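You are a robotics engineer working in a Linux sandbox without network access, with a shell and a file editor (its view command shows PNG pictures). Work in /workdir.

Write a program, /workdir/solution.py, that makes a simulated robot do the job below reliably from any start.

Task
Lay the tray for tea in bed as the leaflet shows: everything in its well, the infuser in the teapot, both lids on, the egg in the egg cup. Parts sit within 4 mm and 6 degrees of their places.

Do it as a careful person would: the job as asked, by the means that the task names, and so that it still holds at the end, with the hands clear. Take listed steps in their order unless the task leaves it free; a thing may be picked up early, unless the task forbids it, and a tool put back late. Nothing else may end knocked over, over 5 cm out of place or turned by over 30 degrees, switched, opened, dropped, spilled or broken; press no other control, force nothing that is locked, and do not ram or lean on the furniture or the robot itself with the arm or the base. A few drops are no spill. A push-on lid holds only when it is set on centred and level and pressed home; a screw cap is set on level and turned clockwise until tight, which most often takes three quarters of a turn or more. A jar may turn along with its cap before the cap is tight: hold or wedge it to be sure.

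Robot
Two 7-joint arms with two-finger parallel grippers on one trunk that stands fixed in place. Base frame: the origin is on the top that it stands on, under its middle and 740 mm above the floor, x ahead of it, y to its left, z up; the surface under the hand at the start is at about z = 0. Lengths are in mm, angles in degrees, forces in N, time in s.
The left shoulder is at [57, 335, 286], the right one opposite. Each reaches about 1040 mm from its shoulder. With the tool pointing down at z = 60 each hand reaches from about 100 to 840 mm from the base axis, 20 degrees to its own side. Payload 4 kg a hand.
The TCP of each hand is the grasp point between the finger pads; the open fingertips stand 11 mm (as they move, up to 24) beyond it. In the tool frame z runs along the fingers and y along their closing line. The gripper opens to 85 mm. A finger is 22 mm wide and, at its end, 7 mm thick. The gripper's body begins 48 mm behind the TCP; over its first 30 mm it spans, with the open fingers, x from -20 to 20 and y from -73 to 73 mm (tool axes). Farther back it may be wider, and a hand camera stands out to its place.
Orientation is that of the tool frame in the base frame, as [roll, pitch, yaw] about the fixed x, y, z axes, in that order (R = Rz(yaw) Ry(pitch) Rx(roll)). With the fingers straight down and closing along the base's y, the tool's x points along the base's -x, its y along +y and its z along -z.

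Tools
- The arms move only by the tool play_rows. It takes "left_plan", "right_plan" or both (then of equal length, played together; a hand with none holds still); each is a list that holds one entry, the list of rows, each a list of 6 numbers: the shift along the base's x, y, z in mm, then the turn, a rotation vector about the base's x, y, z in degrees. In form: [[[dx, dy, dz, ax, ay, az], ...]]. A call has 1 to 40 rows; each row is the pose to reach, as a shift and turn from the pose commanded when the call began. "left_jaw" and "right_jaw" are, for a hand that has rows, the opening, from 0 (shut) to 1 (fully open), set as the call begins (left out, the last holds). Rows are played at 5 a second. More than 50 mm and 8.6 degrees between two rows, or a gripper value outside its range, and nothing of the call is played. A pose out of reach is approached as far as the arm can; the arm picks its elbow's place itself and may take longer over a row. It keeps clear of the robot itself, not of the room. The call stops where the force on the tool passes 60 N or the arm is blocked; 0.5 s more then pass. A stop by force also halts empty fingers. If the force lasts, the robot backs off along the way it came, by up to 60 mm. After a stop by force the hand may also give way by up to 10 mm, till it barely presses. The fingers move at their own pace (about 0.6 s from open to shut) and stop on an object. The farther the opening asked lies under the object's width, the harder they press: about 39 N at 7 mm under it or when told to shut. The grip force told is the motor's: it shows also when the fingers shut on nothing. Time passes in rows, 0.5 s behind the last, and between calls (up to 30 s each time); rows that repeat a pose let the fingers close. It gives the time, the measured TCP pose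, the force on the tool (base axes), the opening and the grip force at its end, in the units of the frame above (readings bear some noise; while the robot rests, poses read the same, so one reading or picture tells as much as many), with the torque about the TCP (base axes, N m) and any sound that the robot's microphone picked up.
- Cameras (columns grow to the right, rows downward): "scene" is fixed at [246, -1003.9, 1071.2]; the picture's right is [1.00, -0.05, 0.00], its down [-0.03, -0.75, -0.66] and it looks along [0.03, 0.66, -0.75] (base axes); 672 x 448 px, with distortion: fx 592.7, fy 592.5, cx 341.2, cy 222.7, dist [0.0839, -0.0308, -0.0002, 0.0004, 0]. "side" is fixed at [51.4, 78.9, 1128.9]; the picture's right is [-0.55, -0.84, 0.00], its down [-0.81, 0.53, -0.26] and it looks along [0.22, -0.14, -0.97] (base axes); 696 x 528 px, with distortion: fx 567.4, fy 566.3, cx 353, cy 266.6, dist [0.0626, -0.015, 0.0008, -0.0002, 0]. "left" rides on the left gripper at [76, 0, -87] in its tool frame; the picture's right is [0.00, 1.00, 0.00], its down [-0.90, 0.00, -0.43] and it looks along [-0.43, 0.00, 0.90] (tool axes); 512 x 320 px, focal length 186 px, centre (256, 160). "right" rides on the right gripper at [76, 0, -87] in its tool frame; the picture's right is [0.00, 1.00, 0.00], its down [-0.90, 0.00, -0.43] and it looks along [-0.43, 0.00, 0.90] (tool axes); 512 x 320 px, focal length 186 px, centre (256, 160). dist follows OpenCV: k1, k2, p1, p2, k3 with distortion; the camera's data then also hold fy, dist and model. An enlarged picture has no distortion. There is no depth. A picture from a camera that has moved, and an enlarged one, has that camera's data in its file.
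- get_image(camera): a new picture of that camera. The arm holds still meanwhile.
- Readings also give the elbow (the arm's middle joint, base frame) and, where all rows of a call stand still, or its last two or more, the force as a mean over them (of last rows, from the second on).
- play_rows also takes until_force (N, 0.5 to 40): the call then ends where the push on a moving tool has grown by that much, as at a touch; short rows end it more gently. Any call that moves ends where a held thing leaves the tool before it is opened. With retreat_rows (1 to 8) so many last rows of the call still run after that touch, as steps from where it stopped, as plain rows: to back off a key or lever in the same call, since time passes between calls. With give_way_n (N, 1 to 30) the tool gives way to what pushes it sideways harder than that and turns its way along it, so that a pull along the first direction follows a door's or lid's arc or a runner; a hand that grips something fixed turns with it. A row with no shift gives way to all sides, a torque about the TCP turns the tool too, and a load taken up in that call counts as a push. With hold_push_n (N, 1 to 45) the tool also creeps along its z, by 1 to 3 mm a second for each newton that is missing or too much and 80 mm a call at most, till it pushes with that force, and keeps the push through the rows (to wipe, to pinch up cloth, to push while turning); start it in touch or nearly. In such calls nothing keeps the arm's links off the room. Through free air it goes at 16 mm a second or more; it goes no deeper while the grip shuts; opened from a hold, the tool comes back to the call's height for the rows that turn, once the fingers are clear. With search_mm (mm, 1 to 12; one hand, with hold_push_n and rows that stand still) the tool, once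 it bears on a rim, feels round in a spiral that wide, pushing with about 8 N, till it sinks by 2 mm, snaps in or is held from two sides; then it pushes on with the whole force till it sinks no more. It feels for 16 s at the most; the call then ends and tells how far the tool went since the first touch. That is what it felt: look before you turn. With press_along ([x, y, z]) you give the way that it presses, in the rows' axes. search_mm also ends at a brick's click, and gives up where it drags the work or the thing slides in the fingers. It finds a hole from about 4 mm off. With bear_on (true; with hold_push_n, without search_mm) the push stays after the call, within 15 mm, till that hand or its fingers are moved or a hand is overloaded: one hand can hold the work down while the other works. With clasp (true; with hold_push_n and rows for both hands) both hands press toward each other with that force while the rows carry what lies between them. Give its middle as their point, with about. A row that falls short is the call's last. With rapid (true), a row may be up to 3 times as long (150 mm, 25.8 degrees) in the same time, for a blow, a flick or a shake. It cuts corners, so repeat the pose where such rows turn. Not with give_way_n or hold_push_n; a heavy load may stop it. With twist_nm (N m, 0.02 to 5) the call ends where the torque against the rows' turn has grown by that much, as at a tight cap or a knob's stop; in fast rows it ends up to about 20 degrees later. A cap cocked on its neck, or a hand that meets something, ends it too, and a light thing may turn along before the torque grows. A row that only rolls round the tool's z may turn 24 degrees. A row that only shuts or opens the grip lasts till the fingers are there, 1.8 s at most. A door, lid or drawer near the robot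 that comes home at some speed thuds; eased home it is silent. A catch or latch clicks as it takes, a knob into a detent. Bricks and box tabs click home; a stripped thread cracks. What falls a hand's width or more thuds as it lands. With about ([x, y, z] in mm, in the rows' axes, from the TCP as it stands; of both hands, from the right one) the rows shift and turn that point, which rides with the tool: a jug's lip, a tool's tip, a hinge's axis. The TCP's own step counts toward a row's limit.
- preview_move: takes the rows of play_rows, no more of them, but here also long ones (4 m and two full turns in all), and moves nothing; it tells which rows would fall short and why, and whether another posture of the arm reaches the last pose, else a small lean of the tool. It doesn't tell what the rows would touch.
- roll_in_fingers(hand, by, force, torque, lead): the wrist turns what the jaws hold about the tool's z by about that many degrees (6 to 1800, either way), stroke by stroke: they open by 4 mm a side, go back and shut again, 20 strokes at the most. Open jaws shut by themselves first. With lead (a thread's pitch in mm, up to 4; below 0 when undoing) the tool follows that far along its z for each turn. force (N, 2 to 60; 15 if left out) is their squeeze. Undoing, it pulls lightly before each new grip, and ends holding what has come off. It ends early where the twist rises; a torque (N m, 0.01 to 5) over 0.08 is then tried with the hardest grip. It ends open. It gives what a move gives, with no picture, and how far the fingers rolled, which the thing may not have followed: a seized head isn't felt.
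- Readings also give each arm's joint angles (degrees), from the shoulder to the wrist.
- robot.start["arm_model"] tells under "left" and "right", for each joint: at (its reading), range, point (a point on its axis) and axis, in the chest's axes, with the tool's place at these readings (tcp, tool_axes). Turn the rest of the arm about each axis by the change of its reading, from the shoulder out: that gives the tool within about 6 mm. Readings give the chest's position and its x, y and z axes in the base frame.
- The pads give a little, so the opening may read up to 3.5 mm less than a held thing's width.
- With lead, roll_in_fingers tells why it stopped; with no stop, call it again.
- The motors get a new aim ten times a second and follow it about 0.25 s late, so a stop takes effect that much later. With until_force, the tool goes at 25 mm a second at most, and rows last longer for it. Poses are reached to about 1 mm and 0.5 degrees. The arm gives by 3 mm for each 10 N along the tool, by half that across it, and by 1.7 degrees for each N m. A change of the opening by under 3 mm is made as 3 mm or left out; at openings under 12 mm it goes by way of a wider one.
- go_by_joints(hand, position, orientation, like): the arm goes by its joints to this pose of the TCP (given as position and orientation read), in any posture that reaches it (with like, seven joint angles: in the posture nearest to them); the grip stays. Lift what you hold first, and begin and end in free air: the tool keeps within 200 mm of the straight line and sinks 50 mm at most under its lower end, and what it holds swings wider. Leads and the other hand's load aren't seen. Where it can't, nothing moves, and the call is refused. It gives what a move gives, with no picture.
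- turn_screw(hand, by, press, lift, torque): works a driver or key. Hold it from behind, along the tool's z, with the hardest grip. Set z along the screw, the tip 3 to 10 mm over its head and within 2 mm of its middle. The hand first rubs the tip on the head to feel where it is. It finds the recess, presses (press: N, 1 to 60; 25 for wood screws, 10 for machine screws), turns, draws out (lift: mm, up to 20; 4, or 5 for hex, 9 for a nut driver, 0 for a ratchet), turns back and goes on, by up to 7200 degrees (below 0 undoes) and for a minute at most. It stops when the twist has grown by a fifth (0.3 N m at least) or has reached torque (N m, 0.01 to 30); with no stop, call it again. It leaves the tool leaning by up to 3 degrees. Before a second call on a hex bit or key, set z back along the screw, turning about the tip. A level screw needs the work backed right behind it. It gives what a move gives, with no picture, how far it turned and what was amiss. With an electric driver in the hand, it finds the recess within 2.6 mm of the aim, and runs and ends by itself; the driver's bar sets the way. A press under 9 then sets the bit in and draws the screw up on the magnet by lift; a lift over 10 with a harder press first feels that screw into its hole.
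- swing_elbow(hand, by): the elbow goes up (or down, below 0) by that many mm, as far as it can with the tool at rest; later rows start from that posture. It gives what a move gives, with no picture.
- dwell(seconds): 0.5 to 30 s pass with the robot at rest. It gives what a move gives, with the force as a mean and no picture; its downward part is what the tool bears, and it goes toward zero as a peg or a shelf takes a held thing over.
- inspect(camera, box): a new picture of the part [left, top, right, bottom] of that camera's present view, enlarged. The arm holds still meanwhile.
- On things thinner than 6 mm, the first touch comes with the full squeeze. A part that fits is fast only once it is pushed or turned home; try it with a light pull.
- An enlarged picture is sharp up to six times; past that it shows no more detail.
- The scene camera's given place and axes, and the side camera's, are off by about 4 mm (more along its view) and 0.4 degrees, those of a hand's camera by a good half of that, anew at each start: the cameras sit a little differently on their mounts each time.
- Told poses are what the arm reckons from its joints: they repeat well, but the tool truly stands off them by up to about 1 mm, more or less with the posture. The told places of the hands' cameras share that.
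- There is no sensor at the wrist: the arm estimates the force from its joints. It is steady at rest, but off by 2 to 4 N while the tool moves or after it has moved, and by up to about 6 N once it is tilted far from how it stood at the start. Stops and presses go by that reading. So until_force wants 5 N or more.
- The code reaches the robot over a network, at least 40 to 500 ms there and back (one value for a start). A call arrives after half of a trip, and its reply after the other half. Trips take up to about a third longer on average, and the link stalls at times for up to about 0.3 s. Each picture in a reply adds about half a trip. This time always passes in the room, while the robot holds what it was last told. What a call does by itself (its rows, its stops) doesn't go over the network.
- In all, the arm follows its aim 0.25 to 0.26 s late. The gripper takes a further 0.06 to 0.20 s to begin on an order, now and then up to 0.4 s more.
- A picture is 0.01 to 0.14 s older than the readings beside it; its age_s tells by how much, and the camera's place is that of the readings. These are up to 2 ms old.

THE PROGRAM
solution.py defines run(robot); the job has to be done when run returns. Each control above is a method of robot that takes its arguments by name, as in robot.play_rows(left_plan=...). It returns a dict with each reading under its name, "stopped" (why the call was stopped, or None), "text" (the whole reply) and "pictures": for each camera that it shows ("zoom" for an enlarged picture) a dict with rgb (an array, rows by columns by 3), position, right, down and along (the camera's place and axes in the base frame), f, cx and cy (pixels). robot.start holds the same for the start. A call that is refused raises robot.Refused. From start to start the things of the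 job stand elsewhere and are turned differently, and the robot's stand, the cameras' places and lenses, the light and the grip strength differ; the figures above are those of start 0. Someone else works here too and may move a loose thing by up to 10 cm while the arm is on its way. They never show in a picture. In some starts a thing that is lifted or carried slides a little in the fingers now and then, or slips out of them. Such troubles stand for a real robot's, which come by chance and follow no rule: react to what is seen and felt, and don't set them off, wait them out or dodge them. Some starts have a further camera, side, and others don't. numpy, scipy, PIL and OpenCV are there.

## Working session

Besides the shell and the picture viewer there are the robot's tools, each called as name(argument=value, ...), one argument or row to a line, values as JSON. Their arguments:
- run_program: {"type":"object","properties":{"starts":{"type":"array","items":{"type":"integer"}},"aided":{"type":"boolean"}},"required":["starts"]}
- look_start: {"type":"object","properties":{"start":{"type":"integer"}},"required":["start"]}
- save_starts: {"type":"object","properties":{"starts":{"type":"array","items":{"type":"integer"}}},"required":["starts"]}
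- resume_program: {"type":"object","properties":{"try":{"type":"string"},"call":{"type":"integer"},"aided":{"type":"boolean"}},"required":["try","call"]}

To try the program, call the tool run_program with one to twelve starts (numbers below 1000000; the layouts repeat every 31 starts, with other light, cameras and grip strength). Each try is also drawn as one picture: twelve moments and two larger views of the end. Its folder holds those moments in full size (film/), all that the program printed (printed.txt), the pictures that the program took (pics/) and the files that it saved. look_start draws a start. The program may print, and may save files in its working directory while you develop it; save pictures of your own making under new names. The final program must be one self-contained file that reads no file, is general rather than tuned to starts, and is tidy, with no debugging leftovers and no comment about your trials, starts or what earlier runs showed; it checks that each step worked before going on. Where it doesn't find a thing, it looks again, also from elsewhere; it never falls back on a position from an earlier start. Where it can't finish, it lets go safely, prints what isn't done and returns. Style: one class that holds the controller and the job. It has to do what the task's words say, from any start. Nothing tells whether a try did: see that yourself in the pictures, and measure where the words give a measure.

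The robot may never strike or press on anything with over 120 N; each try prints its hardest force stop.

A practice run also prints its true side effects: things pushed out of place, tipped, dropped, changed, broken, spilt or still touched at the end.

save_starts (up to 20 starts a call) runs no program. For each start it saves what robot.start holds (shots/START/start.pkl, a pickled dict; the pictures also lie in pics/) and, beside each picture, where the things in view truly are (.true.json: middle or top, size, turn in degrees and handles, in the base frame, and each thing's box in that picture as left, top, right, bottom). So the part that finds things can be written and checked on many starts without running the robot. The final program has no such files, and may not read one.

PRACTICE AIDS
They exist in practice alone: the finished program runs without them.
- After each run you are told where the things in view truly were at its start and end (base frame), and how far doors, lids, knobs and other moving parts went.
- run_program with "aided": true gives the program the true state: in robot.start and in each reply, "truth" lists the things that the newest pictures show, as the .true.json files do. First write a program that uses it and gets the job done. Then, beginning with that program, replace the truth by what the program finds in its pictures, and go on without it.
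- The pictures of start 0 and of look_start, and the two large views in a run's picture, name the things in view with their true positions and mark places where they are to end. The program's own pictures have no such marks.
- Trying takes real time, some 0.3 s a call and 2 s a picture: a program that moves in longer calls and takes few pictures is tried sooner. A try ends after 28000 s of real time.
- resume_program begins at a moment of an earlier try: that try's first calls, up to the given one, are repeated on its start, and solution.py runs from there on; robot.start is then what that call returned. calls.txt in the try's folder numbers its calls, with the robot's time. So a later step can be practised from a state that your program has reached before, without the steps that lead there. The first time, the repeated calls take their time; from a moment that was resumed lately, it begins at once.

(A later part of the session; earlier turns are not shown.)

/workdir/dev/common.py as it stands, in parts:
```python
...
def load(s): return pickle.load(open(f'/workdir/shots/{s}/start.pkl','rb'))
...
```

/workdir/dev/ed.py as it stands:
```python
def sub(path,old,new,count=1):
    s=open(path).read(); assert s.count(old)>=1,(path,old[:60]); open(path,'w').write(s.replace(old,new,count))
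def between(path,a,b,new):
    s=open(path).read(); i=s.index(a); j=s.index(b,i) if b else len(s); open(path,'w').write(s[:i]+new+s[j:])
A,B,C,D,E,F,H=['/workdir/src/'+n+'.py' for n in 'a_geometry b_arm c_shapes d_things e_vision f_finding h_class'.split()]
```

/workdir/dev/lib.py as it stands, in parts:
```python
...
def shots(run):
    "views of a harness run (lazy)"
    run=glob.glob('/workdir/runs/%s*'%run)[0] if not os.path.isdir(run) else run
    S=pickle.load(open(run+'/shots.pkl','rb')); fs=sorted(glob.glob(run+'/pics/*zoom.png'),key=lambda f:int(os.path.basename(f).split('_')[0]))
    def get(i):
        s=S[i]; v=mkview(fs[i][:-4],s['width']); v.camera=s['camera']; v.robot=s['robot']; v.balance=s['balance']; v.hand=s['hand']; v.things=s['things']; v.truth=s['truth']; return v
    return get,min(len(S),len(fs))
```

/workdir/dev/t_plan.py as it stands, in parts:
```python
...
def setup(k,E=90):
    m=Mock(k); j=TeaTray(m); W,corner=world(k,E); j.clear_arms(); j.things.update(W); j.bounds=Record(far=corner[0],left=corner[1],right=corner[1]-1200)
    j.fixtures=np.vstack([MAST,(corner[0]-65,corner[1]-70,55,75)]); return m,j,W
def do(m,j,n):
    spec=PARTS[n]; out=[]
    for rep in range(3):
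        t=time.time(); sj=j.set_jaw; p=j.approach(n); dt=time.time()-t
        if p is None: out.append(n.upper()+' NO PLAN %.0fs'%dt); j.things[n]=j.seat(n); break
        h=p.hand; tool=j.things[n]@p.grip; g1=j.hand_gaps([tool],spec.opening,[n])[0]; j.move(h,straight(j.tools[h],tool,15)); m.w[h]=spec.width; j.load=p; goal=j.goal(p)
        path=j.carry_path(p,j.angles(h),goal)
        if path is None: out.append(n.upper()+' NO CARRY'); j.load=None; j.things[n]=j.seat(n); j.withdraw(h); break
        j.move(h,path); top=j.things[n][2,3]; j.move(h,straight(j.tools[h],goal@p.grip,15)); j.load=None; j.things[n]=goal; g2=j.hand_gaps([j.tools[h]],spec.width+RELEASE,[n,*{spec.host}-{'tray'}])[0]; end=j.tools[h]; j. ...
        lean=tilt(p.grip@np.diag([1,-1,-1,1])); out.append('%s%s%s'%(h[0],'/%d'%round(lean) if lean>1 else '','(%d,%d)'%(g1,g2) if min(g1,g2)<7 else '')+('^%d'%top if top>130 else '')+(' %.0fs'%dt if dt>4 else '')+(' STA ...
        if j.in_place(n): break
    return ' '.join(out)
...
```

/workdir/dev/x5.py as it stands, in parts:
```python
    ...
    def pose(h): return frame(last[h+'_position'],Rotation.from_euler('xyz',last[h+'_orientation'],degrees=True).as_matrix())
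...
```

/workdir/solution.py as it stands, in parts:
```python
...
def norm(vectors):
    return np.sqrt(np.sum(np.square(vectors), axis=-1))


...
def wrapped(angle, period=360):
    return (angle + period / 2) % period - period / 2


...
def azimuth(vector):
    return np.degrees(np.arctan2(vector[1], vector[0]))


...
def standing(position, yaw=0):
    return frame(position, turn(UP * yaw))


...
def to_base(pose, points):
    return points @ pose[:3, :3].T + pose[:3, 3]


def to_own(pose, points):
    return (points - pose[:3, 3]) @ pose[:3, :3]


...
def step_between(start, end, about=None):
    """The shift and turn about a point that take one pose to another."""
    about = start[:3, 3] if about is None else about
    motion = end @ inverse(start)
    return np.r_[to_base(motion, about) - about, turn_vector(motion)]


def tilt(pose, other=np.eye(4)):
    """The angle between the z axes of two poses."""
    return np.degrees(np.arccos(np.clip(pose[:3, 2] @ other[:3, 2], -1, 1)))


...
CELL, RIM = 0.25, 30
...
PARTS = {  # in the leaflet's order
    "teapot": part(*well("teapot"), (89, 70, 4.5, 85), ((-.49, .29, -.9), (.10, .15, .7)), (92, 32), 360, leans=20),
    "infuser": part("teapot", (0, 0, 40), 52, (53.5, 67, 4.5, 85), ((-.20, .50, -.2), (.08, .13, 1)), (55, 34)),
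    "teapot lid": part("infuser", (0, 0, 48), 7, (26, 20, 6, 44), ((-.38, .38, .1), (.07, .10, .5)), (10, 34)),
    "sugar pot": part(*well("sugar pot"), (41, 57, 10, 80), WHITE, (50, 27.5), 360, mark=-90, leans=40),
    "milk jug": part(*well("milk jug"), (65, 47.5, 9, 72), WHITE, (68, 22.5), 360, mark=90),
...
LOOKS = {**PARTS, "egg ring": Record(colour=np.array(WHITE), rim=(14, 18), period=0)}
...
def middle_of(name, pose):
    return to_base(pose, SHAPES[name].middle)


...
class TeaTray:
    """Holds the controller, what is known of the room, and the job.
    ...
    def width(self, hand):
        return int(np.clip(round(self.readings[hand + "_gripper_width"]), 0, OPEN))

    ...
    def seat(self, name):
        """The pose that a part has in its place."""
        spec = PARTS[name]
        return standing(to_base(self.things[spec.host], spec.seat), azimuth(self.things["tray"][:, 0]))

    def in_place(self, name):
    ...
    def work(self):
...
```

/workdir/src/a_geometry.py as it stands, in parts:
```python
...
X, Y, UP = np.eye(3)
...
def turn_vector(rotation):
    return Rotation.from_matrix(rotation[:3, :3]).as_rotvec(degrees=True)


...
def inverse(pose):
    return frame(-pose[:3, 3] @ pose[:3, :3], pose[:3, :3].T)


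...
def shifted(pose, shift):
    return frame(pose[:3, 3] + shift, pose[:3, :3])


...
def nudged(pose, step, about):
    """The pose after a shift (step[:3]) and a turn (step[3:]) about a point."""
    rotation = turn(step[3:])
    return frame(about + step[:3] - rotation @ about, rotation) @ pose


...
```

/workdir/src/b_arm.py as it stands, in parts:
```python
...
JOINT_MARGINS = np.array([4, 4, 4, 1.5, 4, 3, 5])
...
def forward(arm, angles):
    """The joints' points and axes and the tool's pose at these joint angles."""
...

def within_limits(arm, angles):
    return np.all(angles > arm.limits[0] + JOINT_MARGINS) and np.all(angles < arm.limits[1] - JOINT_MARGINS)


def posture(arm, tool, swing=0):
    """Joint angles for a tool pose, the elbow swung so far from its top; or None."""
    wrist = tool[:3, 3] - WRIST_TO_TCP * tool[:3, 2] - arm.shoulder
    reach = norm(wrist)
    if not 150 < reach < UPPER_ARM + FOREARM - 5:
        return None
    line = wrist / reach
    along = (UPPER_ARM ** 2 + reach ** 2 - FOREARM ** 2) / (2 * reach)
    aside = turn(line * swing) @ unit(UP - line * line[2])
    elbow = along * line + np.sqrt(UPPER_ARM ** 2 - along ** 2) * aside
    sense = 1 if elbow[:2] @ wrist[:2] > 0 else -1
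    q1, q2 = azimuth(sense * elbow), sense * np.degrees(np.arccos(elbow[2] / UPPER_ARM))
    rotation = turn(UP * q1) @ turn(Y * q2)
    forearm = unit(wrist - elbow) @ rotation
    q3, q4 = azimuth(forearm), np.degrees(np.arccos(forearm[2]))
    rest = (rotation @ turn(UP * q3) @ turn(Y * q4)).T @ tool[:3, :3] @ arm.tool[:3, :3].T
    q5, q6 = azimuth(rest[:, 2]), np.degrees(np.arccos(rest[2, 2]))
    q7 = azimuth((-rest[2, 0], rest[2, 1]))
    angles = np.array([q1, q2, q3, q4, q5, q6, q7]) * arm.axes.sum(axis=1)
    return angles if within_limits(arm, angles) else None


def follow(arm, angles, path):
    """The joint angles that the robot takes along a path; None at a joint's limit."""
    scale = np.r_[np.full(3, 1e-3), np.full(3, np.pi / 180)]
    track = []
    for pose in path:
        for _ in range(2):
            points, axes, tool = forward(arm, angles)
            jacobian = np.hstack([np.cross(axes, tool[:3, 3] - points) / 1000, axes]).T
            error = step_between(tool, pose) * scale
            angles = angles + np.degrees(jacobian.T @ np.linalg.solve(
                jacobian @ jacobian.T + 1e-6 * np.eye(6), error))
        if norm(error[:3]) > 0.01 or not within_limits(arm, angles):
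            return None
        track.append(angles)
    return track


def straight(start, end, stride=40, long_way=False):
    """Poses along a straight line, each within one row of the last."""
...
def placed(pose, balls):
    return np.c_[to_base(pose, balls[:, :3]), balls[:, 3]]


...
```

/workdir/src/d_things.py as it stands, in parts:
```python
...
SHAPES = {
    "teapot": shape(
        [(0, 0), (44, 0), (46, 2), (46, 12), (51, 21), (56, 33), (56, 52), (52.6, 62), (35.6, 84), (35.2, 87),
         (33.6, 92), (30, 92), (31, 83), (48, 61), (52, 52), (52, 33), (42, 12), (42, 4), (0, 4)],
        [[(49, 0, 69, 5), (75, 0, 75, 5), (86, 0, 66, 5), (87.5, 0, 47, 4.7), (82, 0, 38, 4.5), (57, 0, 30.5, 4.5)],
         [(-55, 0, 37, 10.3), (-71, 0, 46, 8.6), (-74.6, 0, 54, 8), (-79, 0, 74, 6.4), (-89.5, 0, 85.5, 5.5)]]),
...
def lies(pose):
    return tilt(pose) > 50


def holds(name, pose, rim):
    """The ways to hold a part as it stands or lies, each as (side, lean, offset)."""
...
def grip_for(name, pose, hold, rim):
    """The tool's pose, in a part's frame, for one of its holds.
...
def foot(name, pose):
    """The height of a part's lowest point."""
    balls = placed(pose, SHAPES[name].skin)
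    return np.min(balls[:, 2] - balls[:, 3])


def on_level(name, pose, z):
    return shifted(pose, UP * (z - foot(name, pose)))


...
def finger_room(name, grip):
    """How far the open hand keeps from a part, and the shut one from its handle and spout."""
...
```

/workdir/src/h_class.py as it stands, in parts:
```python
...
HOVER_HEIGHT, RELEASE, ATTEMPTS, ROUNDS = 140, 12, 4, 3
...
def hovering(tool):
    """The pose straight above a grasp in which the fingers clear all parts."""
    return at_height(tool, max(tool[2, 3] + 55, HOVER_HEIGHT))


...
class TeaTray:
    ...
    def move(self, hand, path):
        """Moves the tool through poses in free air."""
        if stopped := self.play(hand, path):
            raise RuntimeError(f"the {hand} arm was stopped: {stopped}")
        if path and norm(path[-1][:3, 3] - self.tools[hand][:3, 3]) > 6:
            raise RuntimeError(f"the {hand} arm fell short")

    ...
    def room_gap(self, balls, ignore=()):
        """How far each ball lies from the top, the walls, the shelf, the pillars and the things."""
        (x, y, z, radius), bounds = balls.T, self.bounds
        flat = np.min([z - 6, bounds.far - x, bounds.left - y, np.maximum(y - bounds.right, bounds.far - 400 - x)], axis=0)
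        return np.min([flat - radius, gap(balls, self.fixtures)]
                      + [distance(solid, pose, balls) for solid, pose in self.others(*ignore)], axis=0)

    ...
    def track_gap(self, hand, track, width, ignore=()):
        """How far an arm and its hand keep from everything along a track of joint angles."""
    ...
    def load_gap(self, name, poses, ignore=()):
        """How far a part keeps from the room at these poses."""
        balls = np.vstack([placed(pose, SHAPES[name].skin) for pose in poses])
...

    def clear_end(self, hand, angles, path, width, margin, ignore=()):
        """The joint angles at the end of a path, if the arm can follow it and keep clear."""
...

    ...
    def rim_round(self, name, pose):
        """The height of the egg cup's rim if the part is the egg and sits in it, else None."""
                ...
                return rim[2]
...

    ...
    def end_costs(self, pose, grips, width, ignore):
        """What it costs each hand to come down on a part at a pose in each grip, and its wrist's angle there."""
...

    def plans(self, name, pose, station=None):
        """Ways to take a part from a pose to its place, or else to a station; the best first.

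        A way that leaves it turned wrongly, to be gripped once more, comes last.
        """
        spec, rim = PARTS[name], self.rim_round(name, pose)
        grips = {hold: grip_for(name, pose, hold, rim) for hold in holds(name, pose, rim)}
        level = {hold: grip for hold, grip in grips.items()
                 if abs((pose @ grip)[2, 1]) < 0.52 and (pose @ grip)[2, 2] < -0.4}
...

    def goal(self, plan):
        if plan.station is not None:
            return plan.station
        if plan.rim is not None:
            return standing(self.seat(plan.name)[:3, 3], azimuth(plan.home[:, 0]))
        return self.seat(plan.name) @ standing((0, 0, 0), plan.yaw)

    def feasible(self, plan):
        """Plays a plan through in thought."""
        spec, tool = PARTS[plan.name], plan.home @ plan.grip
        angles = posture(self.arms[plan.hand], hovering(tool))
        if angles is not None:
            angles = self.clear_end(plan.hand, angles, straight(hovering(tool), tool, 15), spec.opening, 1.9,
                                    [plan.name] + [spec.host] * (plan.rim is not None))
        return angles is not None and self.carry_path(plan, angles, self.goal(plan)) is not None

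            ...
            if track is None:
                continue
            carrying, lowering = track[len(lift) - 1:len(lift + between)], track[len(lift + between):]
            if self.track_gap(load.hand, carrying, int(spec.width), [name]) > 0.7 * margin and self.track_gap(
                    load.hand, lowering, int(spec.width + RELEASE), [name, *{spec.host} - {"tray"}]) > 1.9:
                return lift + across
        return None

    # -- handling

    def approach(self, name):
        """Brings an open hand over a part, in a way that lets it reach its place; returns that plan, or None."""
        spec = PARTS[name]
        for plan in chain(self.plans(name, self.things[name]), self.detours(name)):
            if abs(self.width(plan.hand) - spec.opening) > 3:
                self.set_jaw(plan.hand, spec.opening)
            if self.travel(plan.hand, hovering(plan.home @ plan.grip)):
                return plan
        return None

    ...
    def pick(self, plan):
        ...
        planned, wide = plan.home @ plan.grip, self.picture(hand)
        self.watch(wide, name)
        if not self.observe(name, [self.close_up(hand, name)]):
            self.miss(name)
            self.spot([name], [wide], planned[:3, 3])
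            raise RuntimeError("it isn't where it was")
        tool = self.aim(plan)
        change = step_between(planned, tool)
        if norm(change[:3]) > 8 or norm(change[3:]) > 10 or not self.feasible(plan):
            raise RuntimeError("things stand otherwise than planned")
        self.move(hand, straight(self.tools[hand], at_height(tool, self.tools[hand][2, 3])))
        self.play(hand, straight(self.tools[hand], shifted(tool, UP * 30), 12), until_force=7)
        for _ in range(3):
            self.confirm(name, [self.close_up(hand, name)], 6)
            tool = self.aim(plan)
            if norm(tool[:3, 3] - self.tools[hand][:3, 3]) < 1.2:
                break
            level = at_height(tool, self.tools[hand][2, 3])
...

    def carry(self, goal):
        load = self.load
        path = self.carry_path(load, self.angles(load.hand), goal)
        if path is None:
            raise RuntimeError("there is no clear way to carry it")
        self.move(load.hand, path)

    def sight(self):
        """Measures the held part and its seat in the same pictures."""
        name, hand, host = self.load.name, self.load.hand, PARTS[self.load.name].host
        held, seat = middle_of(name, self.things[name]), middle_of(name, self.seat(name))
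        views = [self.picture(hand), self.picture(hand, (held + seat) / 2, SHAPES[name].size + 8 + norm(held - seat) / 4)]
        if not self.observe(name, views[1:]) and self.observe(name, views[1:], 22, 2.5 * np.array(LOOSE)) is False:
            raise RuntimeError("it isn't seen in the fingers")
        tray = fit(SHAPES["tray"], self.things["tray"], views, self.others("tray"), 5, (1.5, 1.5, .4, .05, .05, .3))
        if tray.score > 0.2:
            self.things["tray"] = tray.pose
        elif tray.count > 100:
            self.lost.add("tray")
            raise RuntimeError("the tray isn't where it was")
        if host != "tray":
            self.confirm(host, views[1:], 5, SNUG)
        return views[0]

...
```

```bash
cd /workdir; cat > dev/harness.py <<'EOF'


def run(robot):
    import sys,json,time,traceback,pickle; out=sys.stdout; sys.stdout=open("log.txt","w",buffering=1); np.set_printoptions(precision=1,suppress=True,linewidth=190)
    N={'teapot':'small green teapot','infuser':'steel infuser','teapot lid':'green teapot lid','sugar pot':'white sugar pot','milk jug':'white milk jug','sugar lid':'white sugar lid','timer':'red sand timer','egg cup':'blue egg cup','egg':'boiled egg','cup':'yellow cup','tray':'bamboo bed tray','leaflet':'tea tray leaflet'}
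    T={}; shots=[]; calls=[0]; J=[]; busy=set(); R={v:k for k,v in N.items()}
    class Proxy:
        def __getattr__(s,k):
            f=getattr(robot,k)
            if k in('start','Refused'): return f
            def g(**a):
                r=f(**a); calls[0]+=1
                if J and J[0].load: busy.add(J[0].load.name)
                for t in r.get('truth') or []:
                    o=T.get(t['name']); n=R.get(t['name'],t['name']); T[t['name']]=t
                    if o and n not in busy and (norm(np.subtract(o['centre'],t['centre']))>3.5): print('      ! #%d MOVED %s %s -> %s tilt %s'%(calls[0],n,o['centre'],t['centre'],t.get('tilt',0)))
                    if n in busy and not (J[0].load and J[0].load.name==n): busy.discard(n)
                if r.get('stopped') or 'microphone' in r.get('text','') : print('      ! #%d'%calls[0],str(r.get('stopped'))[:90],[l[:150] for l in r['text'].split('\n') if 'microphone' in l or 'sound' in l] or '')
                return r
            return g
    job=TeaTray(Proxy()); J.append(job)
    def err(n):
        t=T.get(N.get(n))
        if not t or n not in job.things: return ''
        p=job.things[n]; c=to_base(p,np.array([0,{'milk jug':9,'cup':14.5}.get(n,0),t['size'][2]/2]))
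        return 'ERR %s yaw %.1f ttilt %s'%(c-t['centre'],wrapped(azimuth(p[:,0])-t['yaw'],getattr(LOOKS.get(n),'period',360) or 1e-3),t.get('tilt',0))
    def wrap(k,after=None):
        f=getattr(job,k)
        def g(*a,**kw):
            if not after: print('%5.0f #%d p%d %s %s'%(job.readings['time'],calls[0],len(shots),k,' '.join(x if isinstance(x,str) else '%s %s %s yaw %s%s%s'%(x.name,x.hand,x.hold,x.yaw,' STATION'*(x.station is not None),' RIM'*(x.rim is not None)) for x in a if isinstance(x,(str,Record)))))
            r=f(*a,**kw)
            if after: after(r,*a)
            return r
        setattr(job,k,g)
    for k in('lay','search','study','pick','carry','put','release','lower','recover','review','find_tray_again'): wrap(k)
    wrap('picture',lambda v,*a:shots.append(dict(hand=v.hand,width=job.width(v.hand),things=dict(job.things),camera=v.camera,robot=v.robot,balance=v.balance.copy(),truth=dict(T))))
    last=[None]; m0=measure
    def m1(*a,**k): last[0]=m0(*a,**k); return last[0]
    globals()['measure']=m1
    def obs(r,n,*a):
        p=job.things[n]; s=last[0]; ok=n in PARTS and PARTS[n].host in job.things
        print('        p%d %s %s s%.2f c%.2f n%d tilt %.1f %s %s'%(len(shots)-1,n,{True:'ok',False:'UNSEEN',None:'HIDDEN'}[r],s.score,s.colour,s.count,tilt(p),'off %s'%step_between(job.seat(n),p,middle_of(n,p))[[0,1,2,5]] if ok and norm((job.seat(n)-p)[:2,3])<25 else p[:3,3],err(n)),'?'*(n in job.unsure))
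    wrap('observe',obs)
    wrap('spot',lambda r,names,*a:print('      spot',list(names)[:2],r,'lost',job.lost,[n for n in names if n not in job.things]))
    wrap('survey',lambda r:print('%5.0f surveyed'%job.readings['time'],[int(v) for v in vars(job.bounds).values()],'tray',err('tray'),'leaflet',err('leaflet')[:30],'egg',err('egg'),'%.0f'%tilt(job.things.get('egg',np.eye(4))),T.get('succulent',{}).get('centre')))
    wrap('set_jaw',lambda r,h,w:w in(0,38) and print('      jaw',h,w,job.readings[h+'_gripper_width'],job.readings[h+'_grasp_force'],'lean %.0f'%(180-tilt(job.tools[h]))))
    if 'ONLY' in globals():
        w0=job.wanting; job.wanting=lambda:[n for n in w0() if n in ONLY]
    try: job.work()
    except Exception: traceback.print_exc(file=sys.stdout); print('CRASH',file=out)
    print('end',job.readings['time'],'cpu %.0f'%time.process_time()); pickle.dump(shots,open('shots.pkl','wb'))
    if N['tray'] in T:
        tr=standing(np.multiply(T[N['tray']]['centre'],(1,1,0)),T[N['tray']]['yaw']); res=[]
        def nom(n): return np.zeros(3) if n=='tray' else nom(PARTS[n].host)+PARTS[n].seat
        for n in globals().get('ONLY',PARTS):
            t=T.get(N[n])
            if not t: continue
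            d=to_own(tr,np.array(t['centre']))-nom(n)-(0,{'milk jug':9,'cup':14.5}.get(n,0),t['size'][2]/2); y=wrapped(t['yaw']-azimuth(tr[:,0]),PARTS[n].period or 1e-3)
            res.append('%s %.1f/%.0f/%.0f%s'%(n,norm(d),y,t.get('tilt',0),' BAD'*bool(norm(d)>3.5 or abs(y)>5 or t.get('tilt',0)>5)))
        print('TRUE',', '.join(res))
    print([n for n in PARTS if not job.in_place(n)],file=out)
EOF
cat > build.sh <<'EOF'
#!/bin/sh
cd /workdir; cat src/[a-h]_*.py $1 > solution.py; [ -n "$2" ] && echo "$2" >> solution.py; python -c "import solution"
EOF
cat > dev/brief.sh <<'EOF'
#!/bin/sh
# condensed log: setbacks, unseen, ...
for r in "$@"; do for d in /workdir/runs/$r*; do echo "== $(basename $d)"
awk '/UNSEEN|HIDDEN|^[a-zA-Z]|search|STATION|RIM|surveyed|again/{print substr($0,1,230); next} /spot/{if($0~/False/)print; next} /! #/{if($0!~/changed by as much/)print substr($0,1,170)}' $d/log.txt; done; done
EOF
./build.sh dev/harness.py "ONLY=['egg cup','egg']"
```

```text
(no output)
```

run_program(
  starts=[4,25],
  aided=true,
)

```text
start 4: the program ran to its end; ended at 188 s after 92 calls; force stops 0; side effects: none; picture: runs/016_start4/film.png
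truly, at the start (base frame, mm): bamboo bed tray middle [346.0, -11.0, 18.0], turned -90.0 degrees; small green teapot middle [386.0, -287.0, 54.0], turned 9.0 degrees; yellow cup middle [390.0, 300.0, 42.0], turned 180.0 degrees; white milk jug middle [611.0, -391.0, 34.0], turned -156.0 degrees; white sugar pot middle [374.0, -512.0, 25.0], turned -178.0 degrees; blue egg cup middle [318.0, 230.0, 31.0], turned 180.0 degrees; red sand timer middle [299.0, 310.0, 47.0], turned -113.0 degrees; steel infuser middle [123.0, -128.0, 28.0], turned 159.0 degrees; green teapot lid middle [245.0, -456.0, 21.0], turned -31.0 degrees; white sugar lid middle [238.0, 235.0, 24.0], turned 180.0 degrees; boiled egg middle [292.0, 463.0, 19.0], turned -99.0 degrees; white china board middle [342.0, -328.0, 4.0], turned 9.0 degrees; tea tray leaflet middle [602.0, -23.0, 133.0], turned -90.0 degrees; white egg board middle [318.0, 290.0, 10.0], turned -90.0 degrees
truly, at the end (base frame, mm): bamboo bed tray middle [346.0, -11.0, 18.0], turned -90.0 degrees; small green teapot middle [386.0, -287.0, 54.0], turned 9.0 degrees; yellow cup middle [390.0, 300.0, 42.0], turned 180.0 degrees; white milk jug middle [611.0, -391.0, 34.0], turned -156.0 degrees; white sugar pot middle [374.0, -512.0, 25.0], turned -178.0 degrees; blue egg cup middle [281.0, 19.0, 29.0], turned 134.0 degrees; red sand timer middle [299.0, 310.0, 47.0], turned -113.0 degrees; steel infuser middle [123.0, -128.0, 28.0], turned 159.0 degrees; green teapot lid middle [245.0, -456.0, 21.0], turned -31.0 degrees; white sugar lid middle [238.0, 235.0, 24.0], turned 180.0 degrees; boiled egg middle [282.0, 20.0, 53.0], turned 98.0 degrees; white egg board middle [318.0, 290.0, 10.0], turned -90.0 degrees; white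 china board middle [342.0, -328.0, 4.0], turned 9.0 degrees
['teapot', 'infuser', 'teapot lid', 'sugar pot', 'milk jug', 'sugar lid', 'timer', 'cup']

start 25: the program ran to its end; ended at 467 s after 197 calls; force stops 0; side effects: none; picture: runs/016_start25/film.png
truly, at the start (base frame, mm): bamboo bed tray middle [313.0, 35.0, 18.0], turned -90.0 degrees; small green teapot middle [392.0, -258.0, 54.0], turned 10.0 degrees; yellow cup middle [390.0, 350.0, 42.0], turned 180.0 degrees; white milk jug middle [619.0, -263.0, 34.0], turned -116.0 degrees; white sugar pot middle [227.0, -268.0, 33.0], turned 104.0 degrees; blue egg cup middle [318.0, 280.0, 31.0], turned 180.0 degrees; red sand timer middle [288.0, 345.0, 47.0], turned 180.0 degrees; steel infuser middle [215.0, -438.0, 33.0], turned -18.0 degrees; green teapot lid middle [332.0, -462.0, 16.0], turned -93.0 degrees; white sugar lid middle [238.0, 285.0, 24.0], turned 180.0 degrees; boiled egg middle [321.0, 500.0, 19.0], turned -1.0 degrees; tea tray leaflet middle [587.0, 37.0, 133.0], turned -91.0 degrees; white egg board middle [318.0, 340.0, 10.0], turned -90.0 degrees; white china board middle [349.0, -300.0, 4.0], turned 10.0 degrees; succulent middle [670.0, 565.0, 53.0], turned -160.0 degrees
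truly, at the end (base frame, mm): bamboo bed tray middle [313.0, 35.0, 18.0], turned -90.0 degrees; small green teapot middle [392.0, -258.0, 54.0], turned 10.0 degrees; yellow cup middle [390.0, 350.0, 42.0], turned 180.0 degrees; white milk jug middle [619.0, -263.0, 34.0], turned -116.0 degrees; white sugar pot middle [227.0, -268.0, 33.0], turned 104.0 degrees; blue egg cup middle [247.0, 65.0, 29.0], turned 123.0 degrees; red sand timer middle [288.0, 345.0, 47.0], turned 180.0 degrees; steel infuser middle [215.0, -438.0, 33.0], turned -18.0 degrees; green teapot lid middle [332.0, -462.0, 16.0], turned -93.0 degrees; white sugar lid middle [238.0, 285.0, 24.0], turned 180.0 degrees; boiled egg middle [248.0, 64.0, 53.0], turned -163.0 degrees; white egg board middle [318.0, 340.0, 10.0], turned -90.0 degrees; white china board middle [349.0, -300.0, 4.0], turned 10.0 degrees
['teapot', 'infuser', 'teapot lid', 'sugar pot', 'milk jug', 'sugar lid', 'timer', 'cup']
```

```bash
cd /workdir; sed -n '/surveyed/p;/lay egg$/,$p' runs/016_start4/log.txt | cut -c1-190; dev/brief.sh 016_start25; grep -A3 ' release' runs/016_start25/log.txt | grep ' egg ' | cut -c1-150 | head -20
```

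```text
   71 surveyed [736, 580, -620] tray ERR [-0.1 -1.  -0.1] yaw -0.3 ttilt 0 leaflet ERR [-0.2 -1.3 -0.2] yaw -0.0  egg ERR [-0.6 -0.7  1.4] yaw -0.0 ttilt 98 96 [670.0, 515.0, 53.0]
  130 #55 p24 lay egg
  130 #55 p24 study egg
        p24 egg ok s0.89 c0.81 n72 tilt 100.6 [265.1 467.6  25.8] ERR [-0.7  0.2  1.8] yaw 0.0 ttilt 98 ?
        p25 egg ok s0.84 c0.76 n151 tilt 98.2 [265.3 467.1  23.6] ERR [-0.3 -0.1  0.8] yaw -0.0 ttilt 98 
  140 #60 p26 pick egg left (180, 55, 0) yaw 285
        p27 egg ok s0.83 c0.61 n73 tilt 95.5 [265.7 466.5  22.7] ERR [ 0.3 -0.5  1.1] yaw 0.0 ttilt 98 
        p28 egg ok s0.63 c0.28 n68 tilt 99.0 [264.5 466.3  23.9] ERR [-1.1 -0.4  0.6] yaw 0.0 ttilt 98 
        p29 egg ok s0.72 c0.16 n61 tilt 97.5 [264.6 466.3  23.5] ERR [-0.9 -0.4  1. ] yaw -0.0 ttilt 98 
      jaw left 38 42.0 9.2 lean 44
  150 #68 p30 carry 
  157 #69 p30 put 
        p31 egg ok s0.76 c0.45 n46 tilt 2.4 off [ -3.3   1.   92.6 -75. ] ERR [ 0.3 -0.2 -1.1] yaw 0.0 ttilt 1 
        p31 egg cup ok s0.61 c0.88 n78 tilt 1.1 off [-0.2  0.6 -0.2 44.7] ERR [ 0.9  0.7 -0.4] yaw 0.0 ttilt 0 
        p33 egg ok s0.71 c0.41 n46 tilt 1.4 off [  1.1  -1.3  31.5 -75.2] ERR [ 0.4  0.8 -0.4] yaw -0.0 ttilt 2 
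        p33 egg cup ok s0.63 c0.75 n76 tilt 2.2 off [-0.3  1.2 -0.5 44.9] ERR [ 1.8  1.5 -0.8] yaw -0.0 ttilt 0 
      ! #75 stopped in row 13 (left hand): the force on the tool changed by as much as was asked; the  
        p34 egg ok s0.75 c0.40 n47 tilt 1.7 off [  0.1   0.6  11.2 -74.8] ERR [ 0.3  0.2 -0.1] yaw -0.0 ttilt 1 
  164 #76 p35 release 
        p35 egg ok s0.89 c0.67 n49 tilt 1.1 off [  0.4  -1.2   1.9 -74.8] ERR [0.8 0.  1.6] yaw 0.0 ttilt 0 ?
  167 #79 p36 study egg
        p36 egg ok s0.62 c0.66 n45 tilt 1.4 off [  0.4   0.5   0.9 -74.8] ERR [-0.8  0.5  0.5] yaw -0.0 ttilt 0 ?
        p37 egg ok s0.64 c0.67 n89 tilt 2.0 off [  0.4  -0.3  -0.3 -74.8] ERR [-0.1  0.3 -0.6] yaw -0.0 ttilt 0 
  178 #85 p38 review 
        p40 egg cup ok s0.52 c0.08 n369 tilt 2.5 off [ 0.1 -0.3 -0.9 44.8] ERR [-0.   0.1 -1.2] yaw -0.0 ttilt 0 
        p40 egg ok s0.64 c0.72 n147 tilt 1.8 off [  0.1  -0.5   1.4 -74.8] ERR [-0.4 -0.6  0.7] yaw -0.0 ttilt 0 
Not in place: teapot, infuser, teapot lid, sugar pot, milk jug, sugar lid, timer, cup
end 188.3 cpu 31
TRUE egg cup 1.1/-0/0, egg 2.2/-0/0
== 016_start25
   78 surveyed [736, 632, -568] tray ERR [ 0.2  0.3 -0. ] yaw 0.0 ttilt 0 leaflet ERR [0.4 0.1 0.1] yaw 0.0 ttil egg ERR [ 1.5 -0.7  2.2] yaw 0.0 ttilt 98 100 [670.0, 565.0, 53.0]
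  170 #64 p26 pick egg left (0, -105, 0) yaw 0 STATION
egg: there is no clear way to carry it
egg: things stand otherwise than planned
  322 #122 p43 pick egg right (0, -105, 0) yaw 0 STATION
egg: there is no clear way to carry it
Not in place: teapot, infuser, teapot lid, sugar pot, milk jug, sugar lid, timer, cup
end 466.9 cpu 84
TRUE egg cup 0.5/-0/0, egg 1.4/0/0
        p23 egg cup ok s0.72 c0.70 n196 tilt 0.2 off [-0.5  0.1 -0.3 30.3] ERR [ 0.3  1.  -0.4] yaw 0.0 ttilt 0 
        p31 egg ok s0.88 c0.62 n75 tilt 99.7 [289.5 -53.3  30.7] ERR [0.9 0.7 1.2] yaw 0.0 ttilt 98 ?
        p32 egg ok s0.77 c0.77 n75 tilt 94.4 [289.4 -54.4  27.1] ERR [0.5 0.4 0.1] yaw -0.0 ttilt 98 ?
        p38 egg ok s0.83 c0.78 n70 tilt 93.6 [288.1 -54.   27.6] ERR [0.2 0.3 0.9] yaw -0.0 ttilt 98 ?
        p39 egg ok s0.73 c0.77 n73 tilt 95.8 [288.8 -53.8  27.9] ERR [0.9 0.5 0.1] yaw 0.0 ttilt 98 ?
        p47 egg ok s0.90 c0.74 n71 tilt 100.8 [289.9 -51.6  30.4] ERR [1.4 0.2 0.4] yaw -0.0 ttilt 98 ?
        p48 egg ok s0.78 c0.75 n69 tilt 94.0 [289.3 -51.8  27.2] ERR [0.4 0.6 0.3] yaw 0.0 ttilt 98 ?
        p54 egg ok s0.80 c0.80 n72 tilt 93.7 [289.7 -51.8  27.5] ERR [-0.3 -0.1  0.7] yaw 0.0 ttilt 98 ?
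        p55 egg ok s0.73 c0.80 n74 tilt 95.9 [290.3 -51.5  27.7] ERR [ 0.5  0.3 -0.1] yaw -0.0 ttilt 98 ?
        p66 egg ok s0.89 c0.62 n42 tilt 1.5 off [ -0.1   0.6   0.4 165.1] ERR [0.8 0.9 0.6] yaw 0.0 ttilt 0 ?
        p67 egg ok s0.79 c0.67 n43 tilt 0.3 off [  1.9   0.3  -0.  165.2] ERR [-1.3  0.7  0.1] yaw 0.0 ttilt 0 ?
```

```bash
cd /workdir; sed -n '/lay egg$/,$p' runs/016_start25/log.txt | grep -v '^ *p[0-9]' | cut -c1-150; sed -n '/p32 egg/,/p38 egg/p' runs/016_start25/log.txt | cut -c1-150
```

```text
  142 #55 p24 lay egg
  142 #55 p24 study egg
  170 #64 p26 pick egg left (0, -105, 0) yaw 0 STATION
      jaw left 38 41.9 13.4 lean 6
  184 #74 p31 carry 
  189 #75 p31 lower 
      ! #76 stopped in row 31 (left hand): the force on the tool changed by as much as was asked; the  
  196 #76 p31 release 
  200 #79 p32 study egg
  244 #93 p34 pick egg left (165, 65, 0) yaw 165
      jaw left 38 40.3 6.2 lean 34
  256 #101 p38 carry 
egg: there is no clear way to carry it
  256 #101 p38 recover 
      jaw left 38 40.3 6.5 lean 34
  258 #102 p38 carry 
  260 #103 p38 lower 
      ! #104 stopped in row 15 (left hand): the force on the tool changed by as much as was asked; the  
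  264 #104 p38 release 
  268 #107 p39 study egg
  289 #115 p41 pick egg left (345, -55, 0) yaw 195
egg: things stand otherwise than planned
  289 #117 p43 recover 
  322 #122 p43 pick egg right (0, -105, 0) yaw 0 STATION
      jaw right 38 41.9 12.2 lean 6
  334 #130 p47 carry 
  336 #131 p47 lower 
      ! #132 stopped in row 15 (right hand): the force on the tool changed by as much as was asked; the 
  340 #132 p47 release 
  343 #135 p48 study egg
  359 #143 p50 lay egg
  378 #147 p50 pick egg left (165, 65, 0) yaw 165
      jaw left 38 40.3 6.0 lean 34
  390 #155 p54 carry 
egg: there is no clear way to carry it
  390 #155 p54 recover 
      jaw left 38 40.3 5.8 lean 34
  392 #156 p54 carry 
  394 #157 p54 lower 
      ! #158 stopped in row 15 (left hand): the force on the tool changed by as much as was asked; the  
  398 #158 p54 release 
  402 #161 p55 study egg
  418 #167 p57 pick egg left (165, 65, 0) yaw 165
      jaw left 38 40.3 7.8 lean 34
  430 #175 p61 carry 
  434 #176 p61 put 
      ! #182 stopped in row 14 (left hand): the force on the tool changed by as much as was asked; the  
  442 #183 p66 release 
  446 #186 p67 study egg
  453 #190 p69 review 
Not in place: teapot, infuser, teapot lid, sugar pot, milk jug, sugar lid, timer, cup
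end 466.9 cpu 84
TRUE egg cup 0.5/-0/0, egg 1.4/0/0
        p32 egg ok s0.77 c0.77 n75 tilt 94.4 [289.4 -54.4  27.1] ERR [0.5 0.4 0.1] yaw -0.0 ttilt 98 ?
        p33 egg ok s0.73 c0.61 n151 tilt 99.7 [289.8 -54.3  29.6] ERR [1.2 0.3 0.1] yaw 0.0 ttilt 98 
  244 #93 p34 pick egg left (165, 65, 0) yaw 165
        p35 egg ok s0.82 c0.77 n72 tilt 94.0 [288.6 -53.3  27.4] ERR [-0.3  0.8  0.6] yaw -0.0 ttilt 98 
        p36 egg ok s0.82 c0.59 n73 tilt 95.2 [289.  -53.5  28.1] ERR [0.2 0.7 0.7] yaw -0.0 ttilt 98 
        p37 egg ok s0.74 c0.39 n71 tilt 96.7 [289.  -53.4  28.8] ERR [0.2 0.6 0.7] yaw -0.0 ttilt 98 
      jaw left 38 40.3 6.2 lean 34
  256 #101 p38 carry 
egg: there is no clear way to carry it
  256 #101 p38 recover 
      jaw left 38 40.3 6.5 lean 34
  258 #102 p38 carry 
  260 #103 p38 lower 
      ! #104 stopped in row 15 (left hand): the force on the tool changed by as much as was asked; the  
  264 #104 p38 release 
        p38 egg ok s0.83 c0.78 n70 tilt 93.6 [288.1 -54.   27.6] ERR [0.2 0.3 0.9] yaw -0.0 ttilt 98 ?
```

View /workdir/runs/016_start25/film.png

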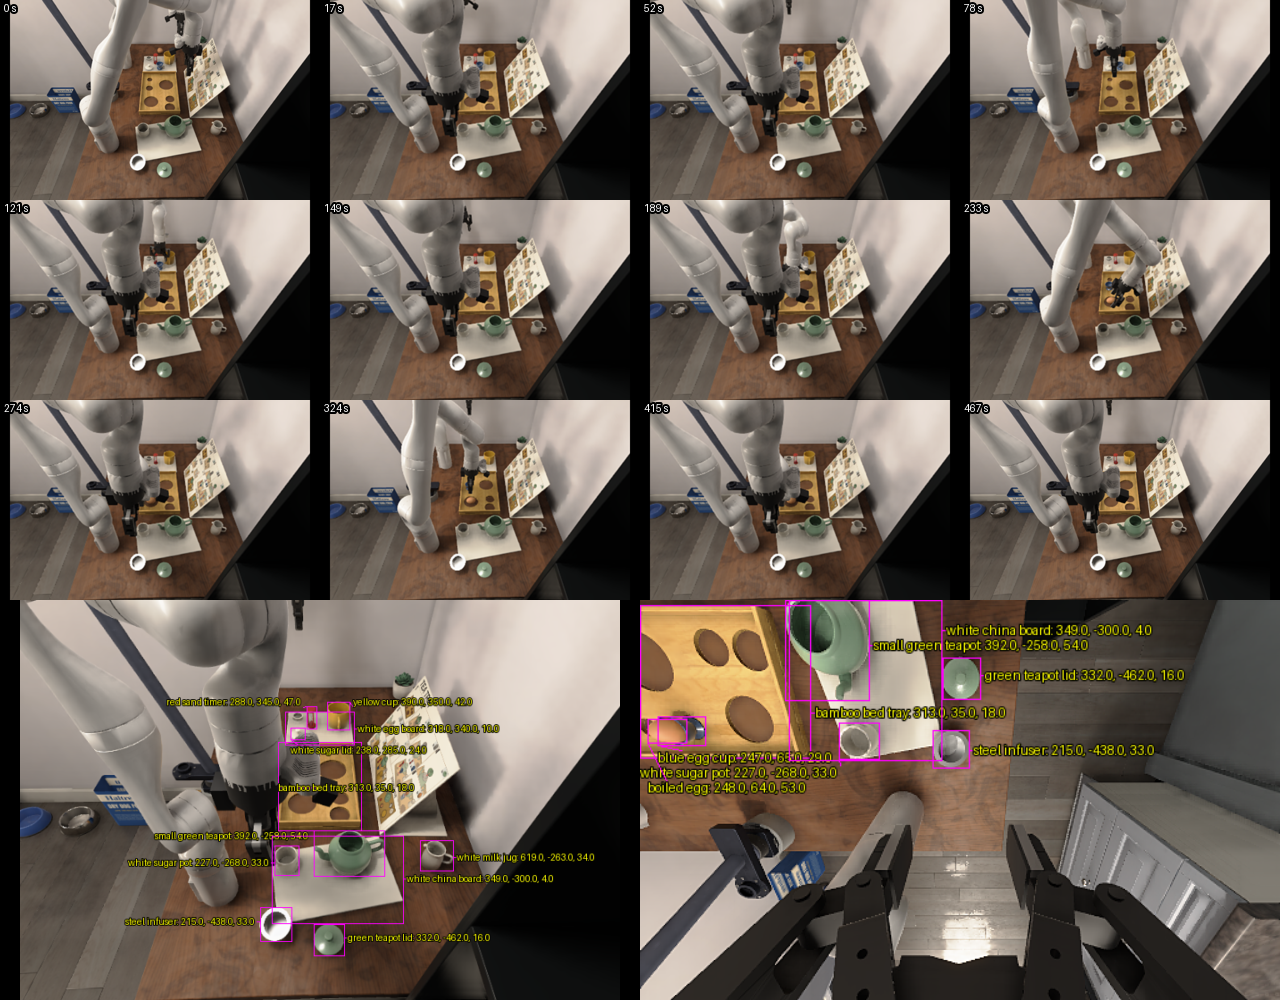

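```bash
cd /workdir; cat > /tmp/st3.py <<'EOF'
import os; os.environ['LIB']='1'
exec(open('/workdir/dev/t_plan.py').read())
get,N=shots('016_start25'); v=get(34)
m,j,W=setup(25); j.things.update(v.things); n='egg'; spec=PARTS[n]; pose=j.things[n]
print(azimuth(pose[:,2]))
j.feasible0=j.feasible
def f(p):
    r=j.feasible0(p); a=j.arms[p.hand]; T=p.home@p.grip; E_=j.goal(p)@p.grip; q0=posture(a,hovering(T)); why=''
    if q0 is None: why='hover'
    else:
        q=j.clear_end(p.hand,q0,straight(hovering(T),T,15),spec.opening,1.9,[n])
        if q is None: why='descent'
        else:
            up=shifted(T,UP*60); over=shifted(E_,UP*50); keep=JOINT_MARGINS.copy(); JOINT_MARGINS[:]=-60
            tr=follow(a,q,straight(T,up,20)+straight(up,over,20)+straight(over,E_,15)); JOINT_MARGINS[:]=keep
            if tr: tr=np.array(tr); why='slack %s gap %.0f'%(np.minimum(tr-a.limits[0],a.limits[1]-tr).min(0).round().astype(int),j.track_gap(p.hand,tr,41,[n,'egg cup']))
    print(r,p.hand,p.hold,'from',round(azimuth(-T[:3,2])),'to',round(azimuth(-E_[:3,2])),why)
    return r
j.feasible=f
list(j.plans(n,pose))
print(j.arms['left'].limits)
EOF
python /tmp/st3.py | head -40
```

```text
178.76257154907796
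False left (180, 75, 0) from 179 to 167 
False left (0, -55, 0) from 179 to 17 descent
False left (0, -55, 0) from 179 to 32 descent
False right (180, 75, 0) from 179 to 152 slack [ 89  49 136   9 107   4 -19] gap -50
False left (0, -55, 0) from 179 to -13 descent
False left (0, -55, 0) from 179 to -28 descent
False left (0, -55, 0) from 179 to -58 descent
False left (0, -55, 0) from 179 to -73 descent
False right (180, 75, 0) from 179 to -88 
False left (195, 75, 0) from 148 to 167 
False left (165, 75, 0) from -150 to 167 slack [ 70  48 146   2  92  28  -6] gap -99
False right (180, 75, 0) from 179 to 167 slack [ 88  52 135   9  99  10 -17] gap -21
False right (195, 75, 0) from 148 to -88 
False left (165, 65, 0) from -159 to 2 slack [ 86  56 147  40 130  27  28] gap -7
True left (165, 65, 0) from -159 to 17 slack [ 86  59 147  40 130  37  28] gap 5
False left (165, 65, 0) from -159 to 77 slack [ 86  47 126   4 114  57  -4] gap -37
False left (180, 75, 0) from 179 to -88 slack [ 91  44 141  27 128  -7   1] gap 2
True left (165, 65, 0) from -159 to -103 slack [ 86  55 146  36 130   7  -4] gap 12
False left (195, 75, 0) from 148 to -88 
[[-175. -126. -175.    2. -175. -117. -175.]
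 [ 175.  126.  175.  145.  175.  117.  175.]]
```

```bash
cd /workdir; python - <<'EOF'
exec(open('/workdir/dev/ed.py').read())
between(B,'def within_limits','def posture','''def within_limits(arm, angles, care=1.0):
    margins = care * JOINT_MARGINS
    return np.all(angles > arm.limits[0] + margins) and np.all(angles < arm.limits[1] - margins)


''')
sub(B,'def follow(arm, angles, path):','def follow(arm, angles, path, care=1.0):')
sub(B,'or not within_limits(arm, angles):\n            return None\n        track','or not within_limits(arm, angles, care):\n            return None\n        track')
between(H,'    def plans(self','    def goal','''    def options(self, name, poses, station=None):
        """The grips and hands that may take a part from one of these poses to its place, or to a station.

        Each has its cost; one that leaves the part turned wrongly, to be gripped once more, costs most.
        """
        spec, rim, options = PARTS[name], self.rim_round(name, poses[0]), []
        grips = {hold: grip_for(name, poses[0], hold, rim) for hold in holds(name, poses[0], rim)}
        from_above = {hold: grip for hold, grip in grips.items() if abs((poses[0] @ grip)[2, 1]) < 0.52
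                      and (poses[0] @ grip)[2, 2] < -0.4 and finger_room(name, grip) > 1.5}
        if not from_above:
            return []
        if station is None:
            leaving = self.end_costs(self.seat(name), grips, spec.width + RELEASE, [name, *{spec.host} - {"tray"}])
        else:
            leaving = self.end_costs(station, from_above, spec.width + RELEASE, [name])
        for pose in poses:
            taking = self.end_costs(pose, from_above, spec.opening, [name] + [spec.host] * (rim is not None))
            for (hand, hold), (cost, wrist) in taking.items():
                (side, lean, offset), grip = hold, grips[hold]
                cost += 30 / finger_room(name, grip) + 15 * lies(pose) * abs((pose @ grip)[2, 1])
                cost += 0.35 * (abs(lean) if station is None else 180 - tilt(pose @ grip))
                cost += 0 if spec.mark is None else 0.03 * abs(wrapped(side - spec.mark))
                for yaw in range(0, 360, 15) if station is None and rim is None else [0]:
                    if end := leaving.get((hand, ((side + yaw) % 360, lean, offset))):
                        wrong = abs(wrapped(yaw, spec.period)) if spec.period else 0
                        total = cost + end[0] + 0.04 * abs(end[1] - wrist) + (150 + wrong if wrong else 0)
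                        options.append(Record(cost=total, name=name, hand=hand, hold=hold, grip=grip, yaw=yaw,
                                              home=pose, rim=rim, station=station))
        return options

    def plans(self, name, poses, station=None):
        """Those options that work out in thought, the cheapest first."""
        tried = []
        for plan in sorted(self.options(name, poses, station), key=lambda option: option.cost):
            likes = [each for each in tried if each.hand == plan.hand and each.home is plan.home
                     and abs(wrapped(each.yaw - plan.yaw)) < 40 and norm(turn_vector(each.grip @ inverse(plan.grip))) < 25]
            if len(likes) < 2 and len(tried) < 80:
                tried.append(plan)
                if self.feasible(plan):
                    yield plan

    def detours(self, name):
        """Plans that set a part down on a free, flat spot, turned so that it can go on from there."""
        pose, middle = self.things[name], middle_of(name, self.things[name])
        spots = [to_base(self.things["tray"], PARTS["cup"].seat)] * (name == "egg") + self.cleared
        stations = [on_level(name, nudged(pose, np.r_[spot - middle, 0, 0, yaw], middle), spot[2])
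                    for spot, yaw in product(spots, range(0, 360, 30))]
        stations = [station for station in stations if self.load_gap(name, [shifted(station, UP * 16)]) > 9]
        tried = []
        for onward in self.plans(name, stations) if stations else ():
            if not any(onward.home is station for station in tried):
                tried.append(onward.home)
                yield from self.plans(name, [pose], onward.home)

''')
sub(H,'chain(self.plans(name, self.things[name]), self.detours(name))','chain(self.plans(name, [self.things[name]]), self.detours(name))')
between(H,'    def feasible(self','    # -- handling','''    def feasible(self, plan, care=1.0):
        """Plays a plan through in thought. Care scales the margins that it has to keep."""
        spec, arm, tool = PARTS[plan.name], self.arms[plan.hand], plan.home @ plan.grip
        angles = posture(arm, hovering(tool)) if care == 1 else self.angles(plan.hand)
        track = angles is not None and follow(arm, angles, straight(hovering(tool), tool, 15), care)
        ignore = [plan.name] + [spec.host] * (plan.rim is not None)
        return bool(track and self.track_gap(plan.hand, track, spec.opening, ignore) > 1.9 * care
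                    and self.carry_path(plan, track[-1], self.goal(plan), care))

    def carry_path(self, load, angles, goal, care):
        """A low, clear way for the tool with a part in it, from these joint angles to over a goal; or None."""
        name, spec, arm = load.name, PARTS[load.name], self.arms[load.hand]
        start, end, to_part = forward(arm, angles)[2], goal @ load.grip, inverse(load.grip)
        feet = [foot(name, tool @ to_part) for tool in (start, end)]
        if len(SHAPES[name].balls) and self.room_gap(placed(goal, SHAPES[name].balls), [name]).min() < 3 * care - 3:
            return None
        for margin, height, bulge, long_way in product((16, 2 + 5 * care), (55, 85, 120, 160, 200), (0, -80, 80),
                                                       (False, True)):
            up = shifted(start, UP * max(height - feet[0], 18))
            over = shifted(end, UP * max(height - feet[1], spec.sink + 22))
            line = straight(up, over, 20, long_way)
            half = shifted(line[len(line) // 2], X * bulge)
            across = straight(up, half) + straight(half, over) if bulge else straight(up, over, 40, long_way)
            between = [pose for pair in zip([up] + across, across) for pose in straight(*pair, 20)]
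            if self.load_gap(name, [tool @ to_part for tool in [up] + between]) < margin:
                continue
            lift = straight(start, up, 20)
            track = follow(arm, angles, lift + between + straight(over, end, 15), care)
            if track is None:
                continue
            carrying, lowering = track[len(lift) - 1:len(lift + between)], track[len(lift + between):]
            if self.track_gap(load.hand, carrying, int(spec.width), [name]) > 0.7 * margin and self.track_gap(
                    load.hand, lowering, int(spec.width + RELEASE), [name, *{spec.host} - {"tray"}]) > 4 * care - 2:
                return lift + across
        return None

''')
sub(H,"or not self.feasible(plan):\n            raise","or not self.feasible(plan, 0.6):\n            raise")
between(H,'    def carry(self','    def sight','''    def carry(self, goal):
        hand = self.load.hand
        path = self.carry_path(self.load, self.angles(hand), goal, 0.8) \\
            or self.carry_path(self.load, self.angles(hand), goal, 0.25)
        if path is None:
            raise RuntimeError("there is no clear way to carry it")
        self.move(hand, path)

''')
sub('dev/t_plan.py','j.carry_path(p,j.angles(h),goal)','j.carry_path(p,j.angles(h),goal,.8)')
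sub('dev/t_plan.py',"+('^%d'%top","+' c%d'%p.cost+('^%d'%top")
EOF
(ONLY=egg E='[90,270]' timeout 560 python dev/t_plan.py 4 6 11 13 > /tmp/a.txt 2>&1 &  ONLY=egg E='[90,270]' timeout 560 python dev/t_plan.py 16 20 23 25 > /tmp/b.txt 2>&1; wait); cat /tmp/a.txt /tmp/b.txt
```

```text
4 90 l/105(2,11) c91^144 58s STATION [ 368. -309.] az 51 l/55 c62 10s | t 58 cpu 68
4 270 l/90 c53^144 43s STATION [ 368. -309.] az 50 l/55 c62 11s | t 48 cpu 55
6 90 l/90 c45^135 36s STATION [ 363. -293.] az 42 l/35 c52 10s | t 50 cpu 47
6 270 l/35 c57 | t 30 cpu 2
11 90 l/90 c46^144 36s STATION [ 162. -328.] az 26 r/45(5,8) c78 19s | t 64 cpu 55
11 270 l/55(6,25) c73^200 | t 33 cpu 2
13 90 l/55(6,27) c70^160 | t 30 cpu 1
13 270 EGG NO PLAN 87s | t 16 cpu 87
16 90 l/75 c37^134 21s STATION [ 402. -301.] az 118 l/45 c49 | t 47 cpu 22
16 270 l/35 c58 | t 28 cpu 1
20 90 l/105(2,10) c83^144 84s STATION [ 381. -282.] az -61 r/45(5,19) c69 | t 66 cpu 86
20 270 l/65 c79 | t 32 cpu 4
23 90 l/105 c43^144 36s STATION [ 372. -299.] az 52 l/55 c62 | t 51 cpu 39
23 270 l/75 c72^144 35s STATION [ 272. -464.] az 82 l/45 c60 | t 67 cpu 37
25 90 l/55(6,19) c79 | t 32 cpu 3
25 270 l/90 c43^144 18s STATION [ 202. -282.] az 29 l/35 c54^160 6s | t 66 cpu 25
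```

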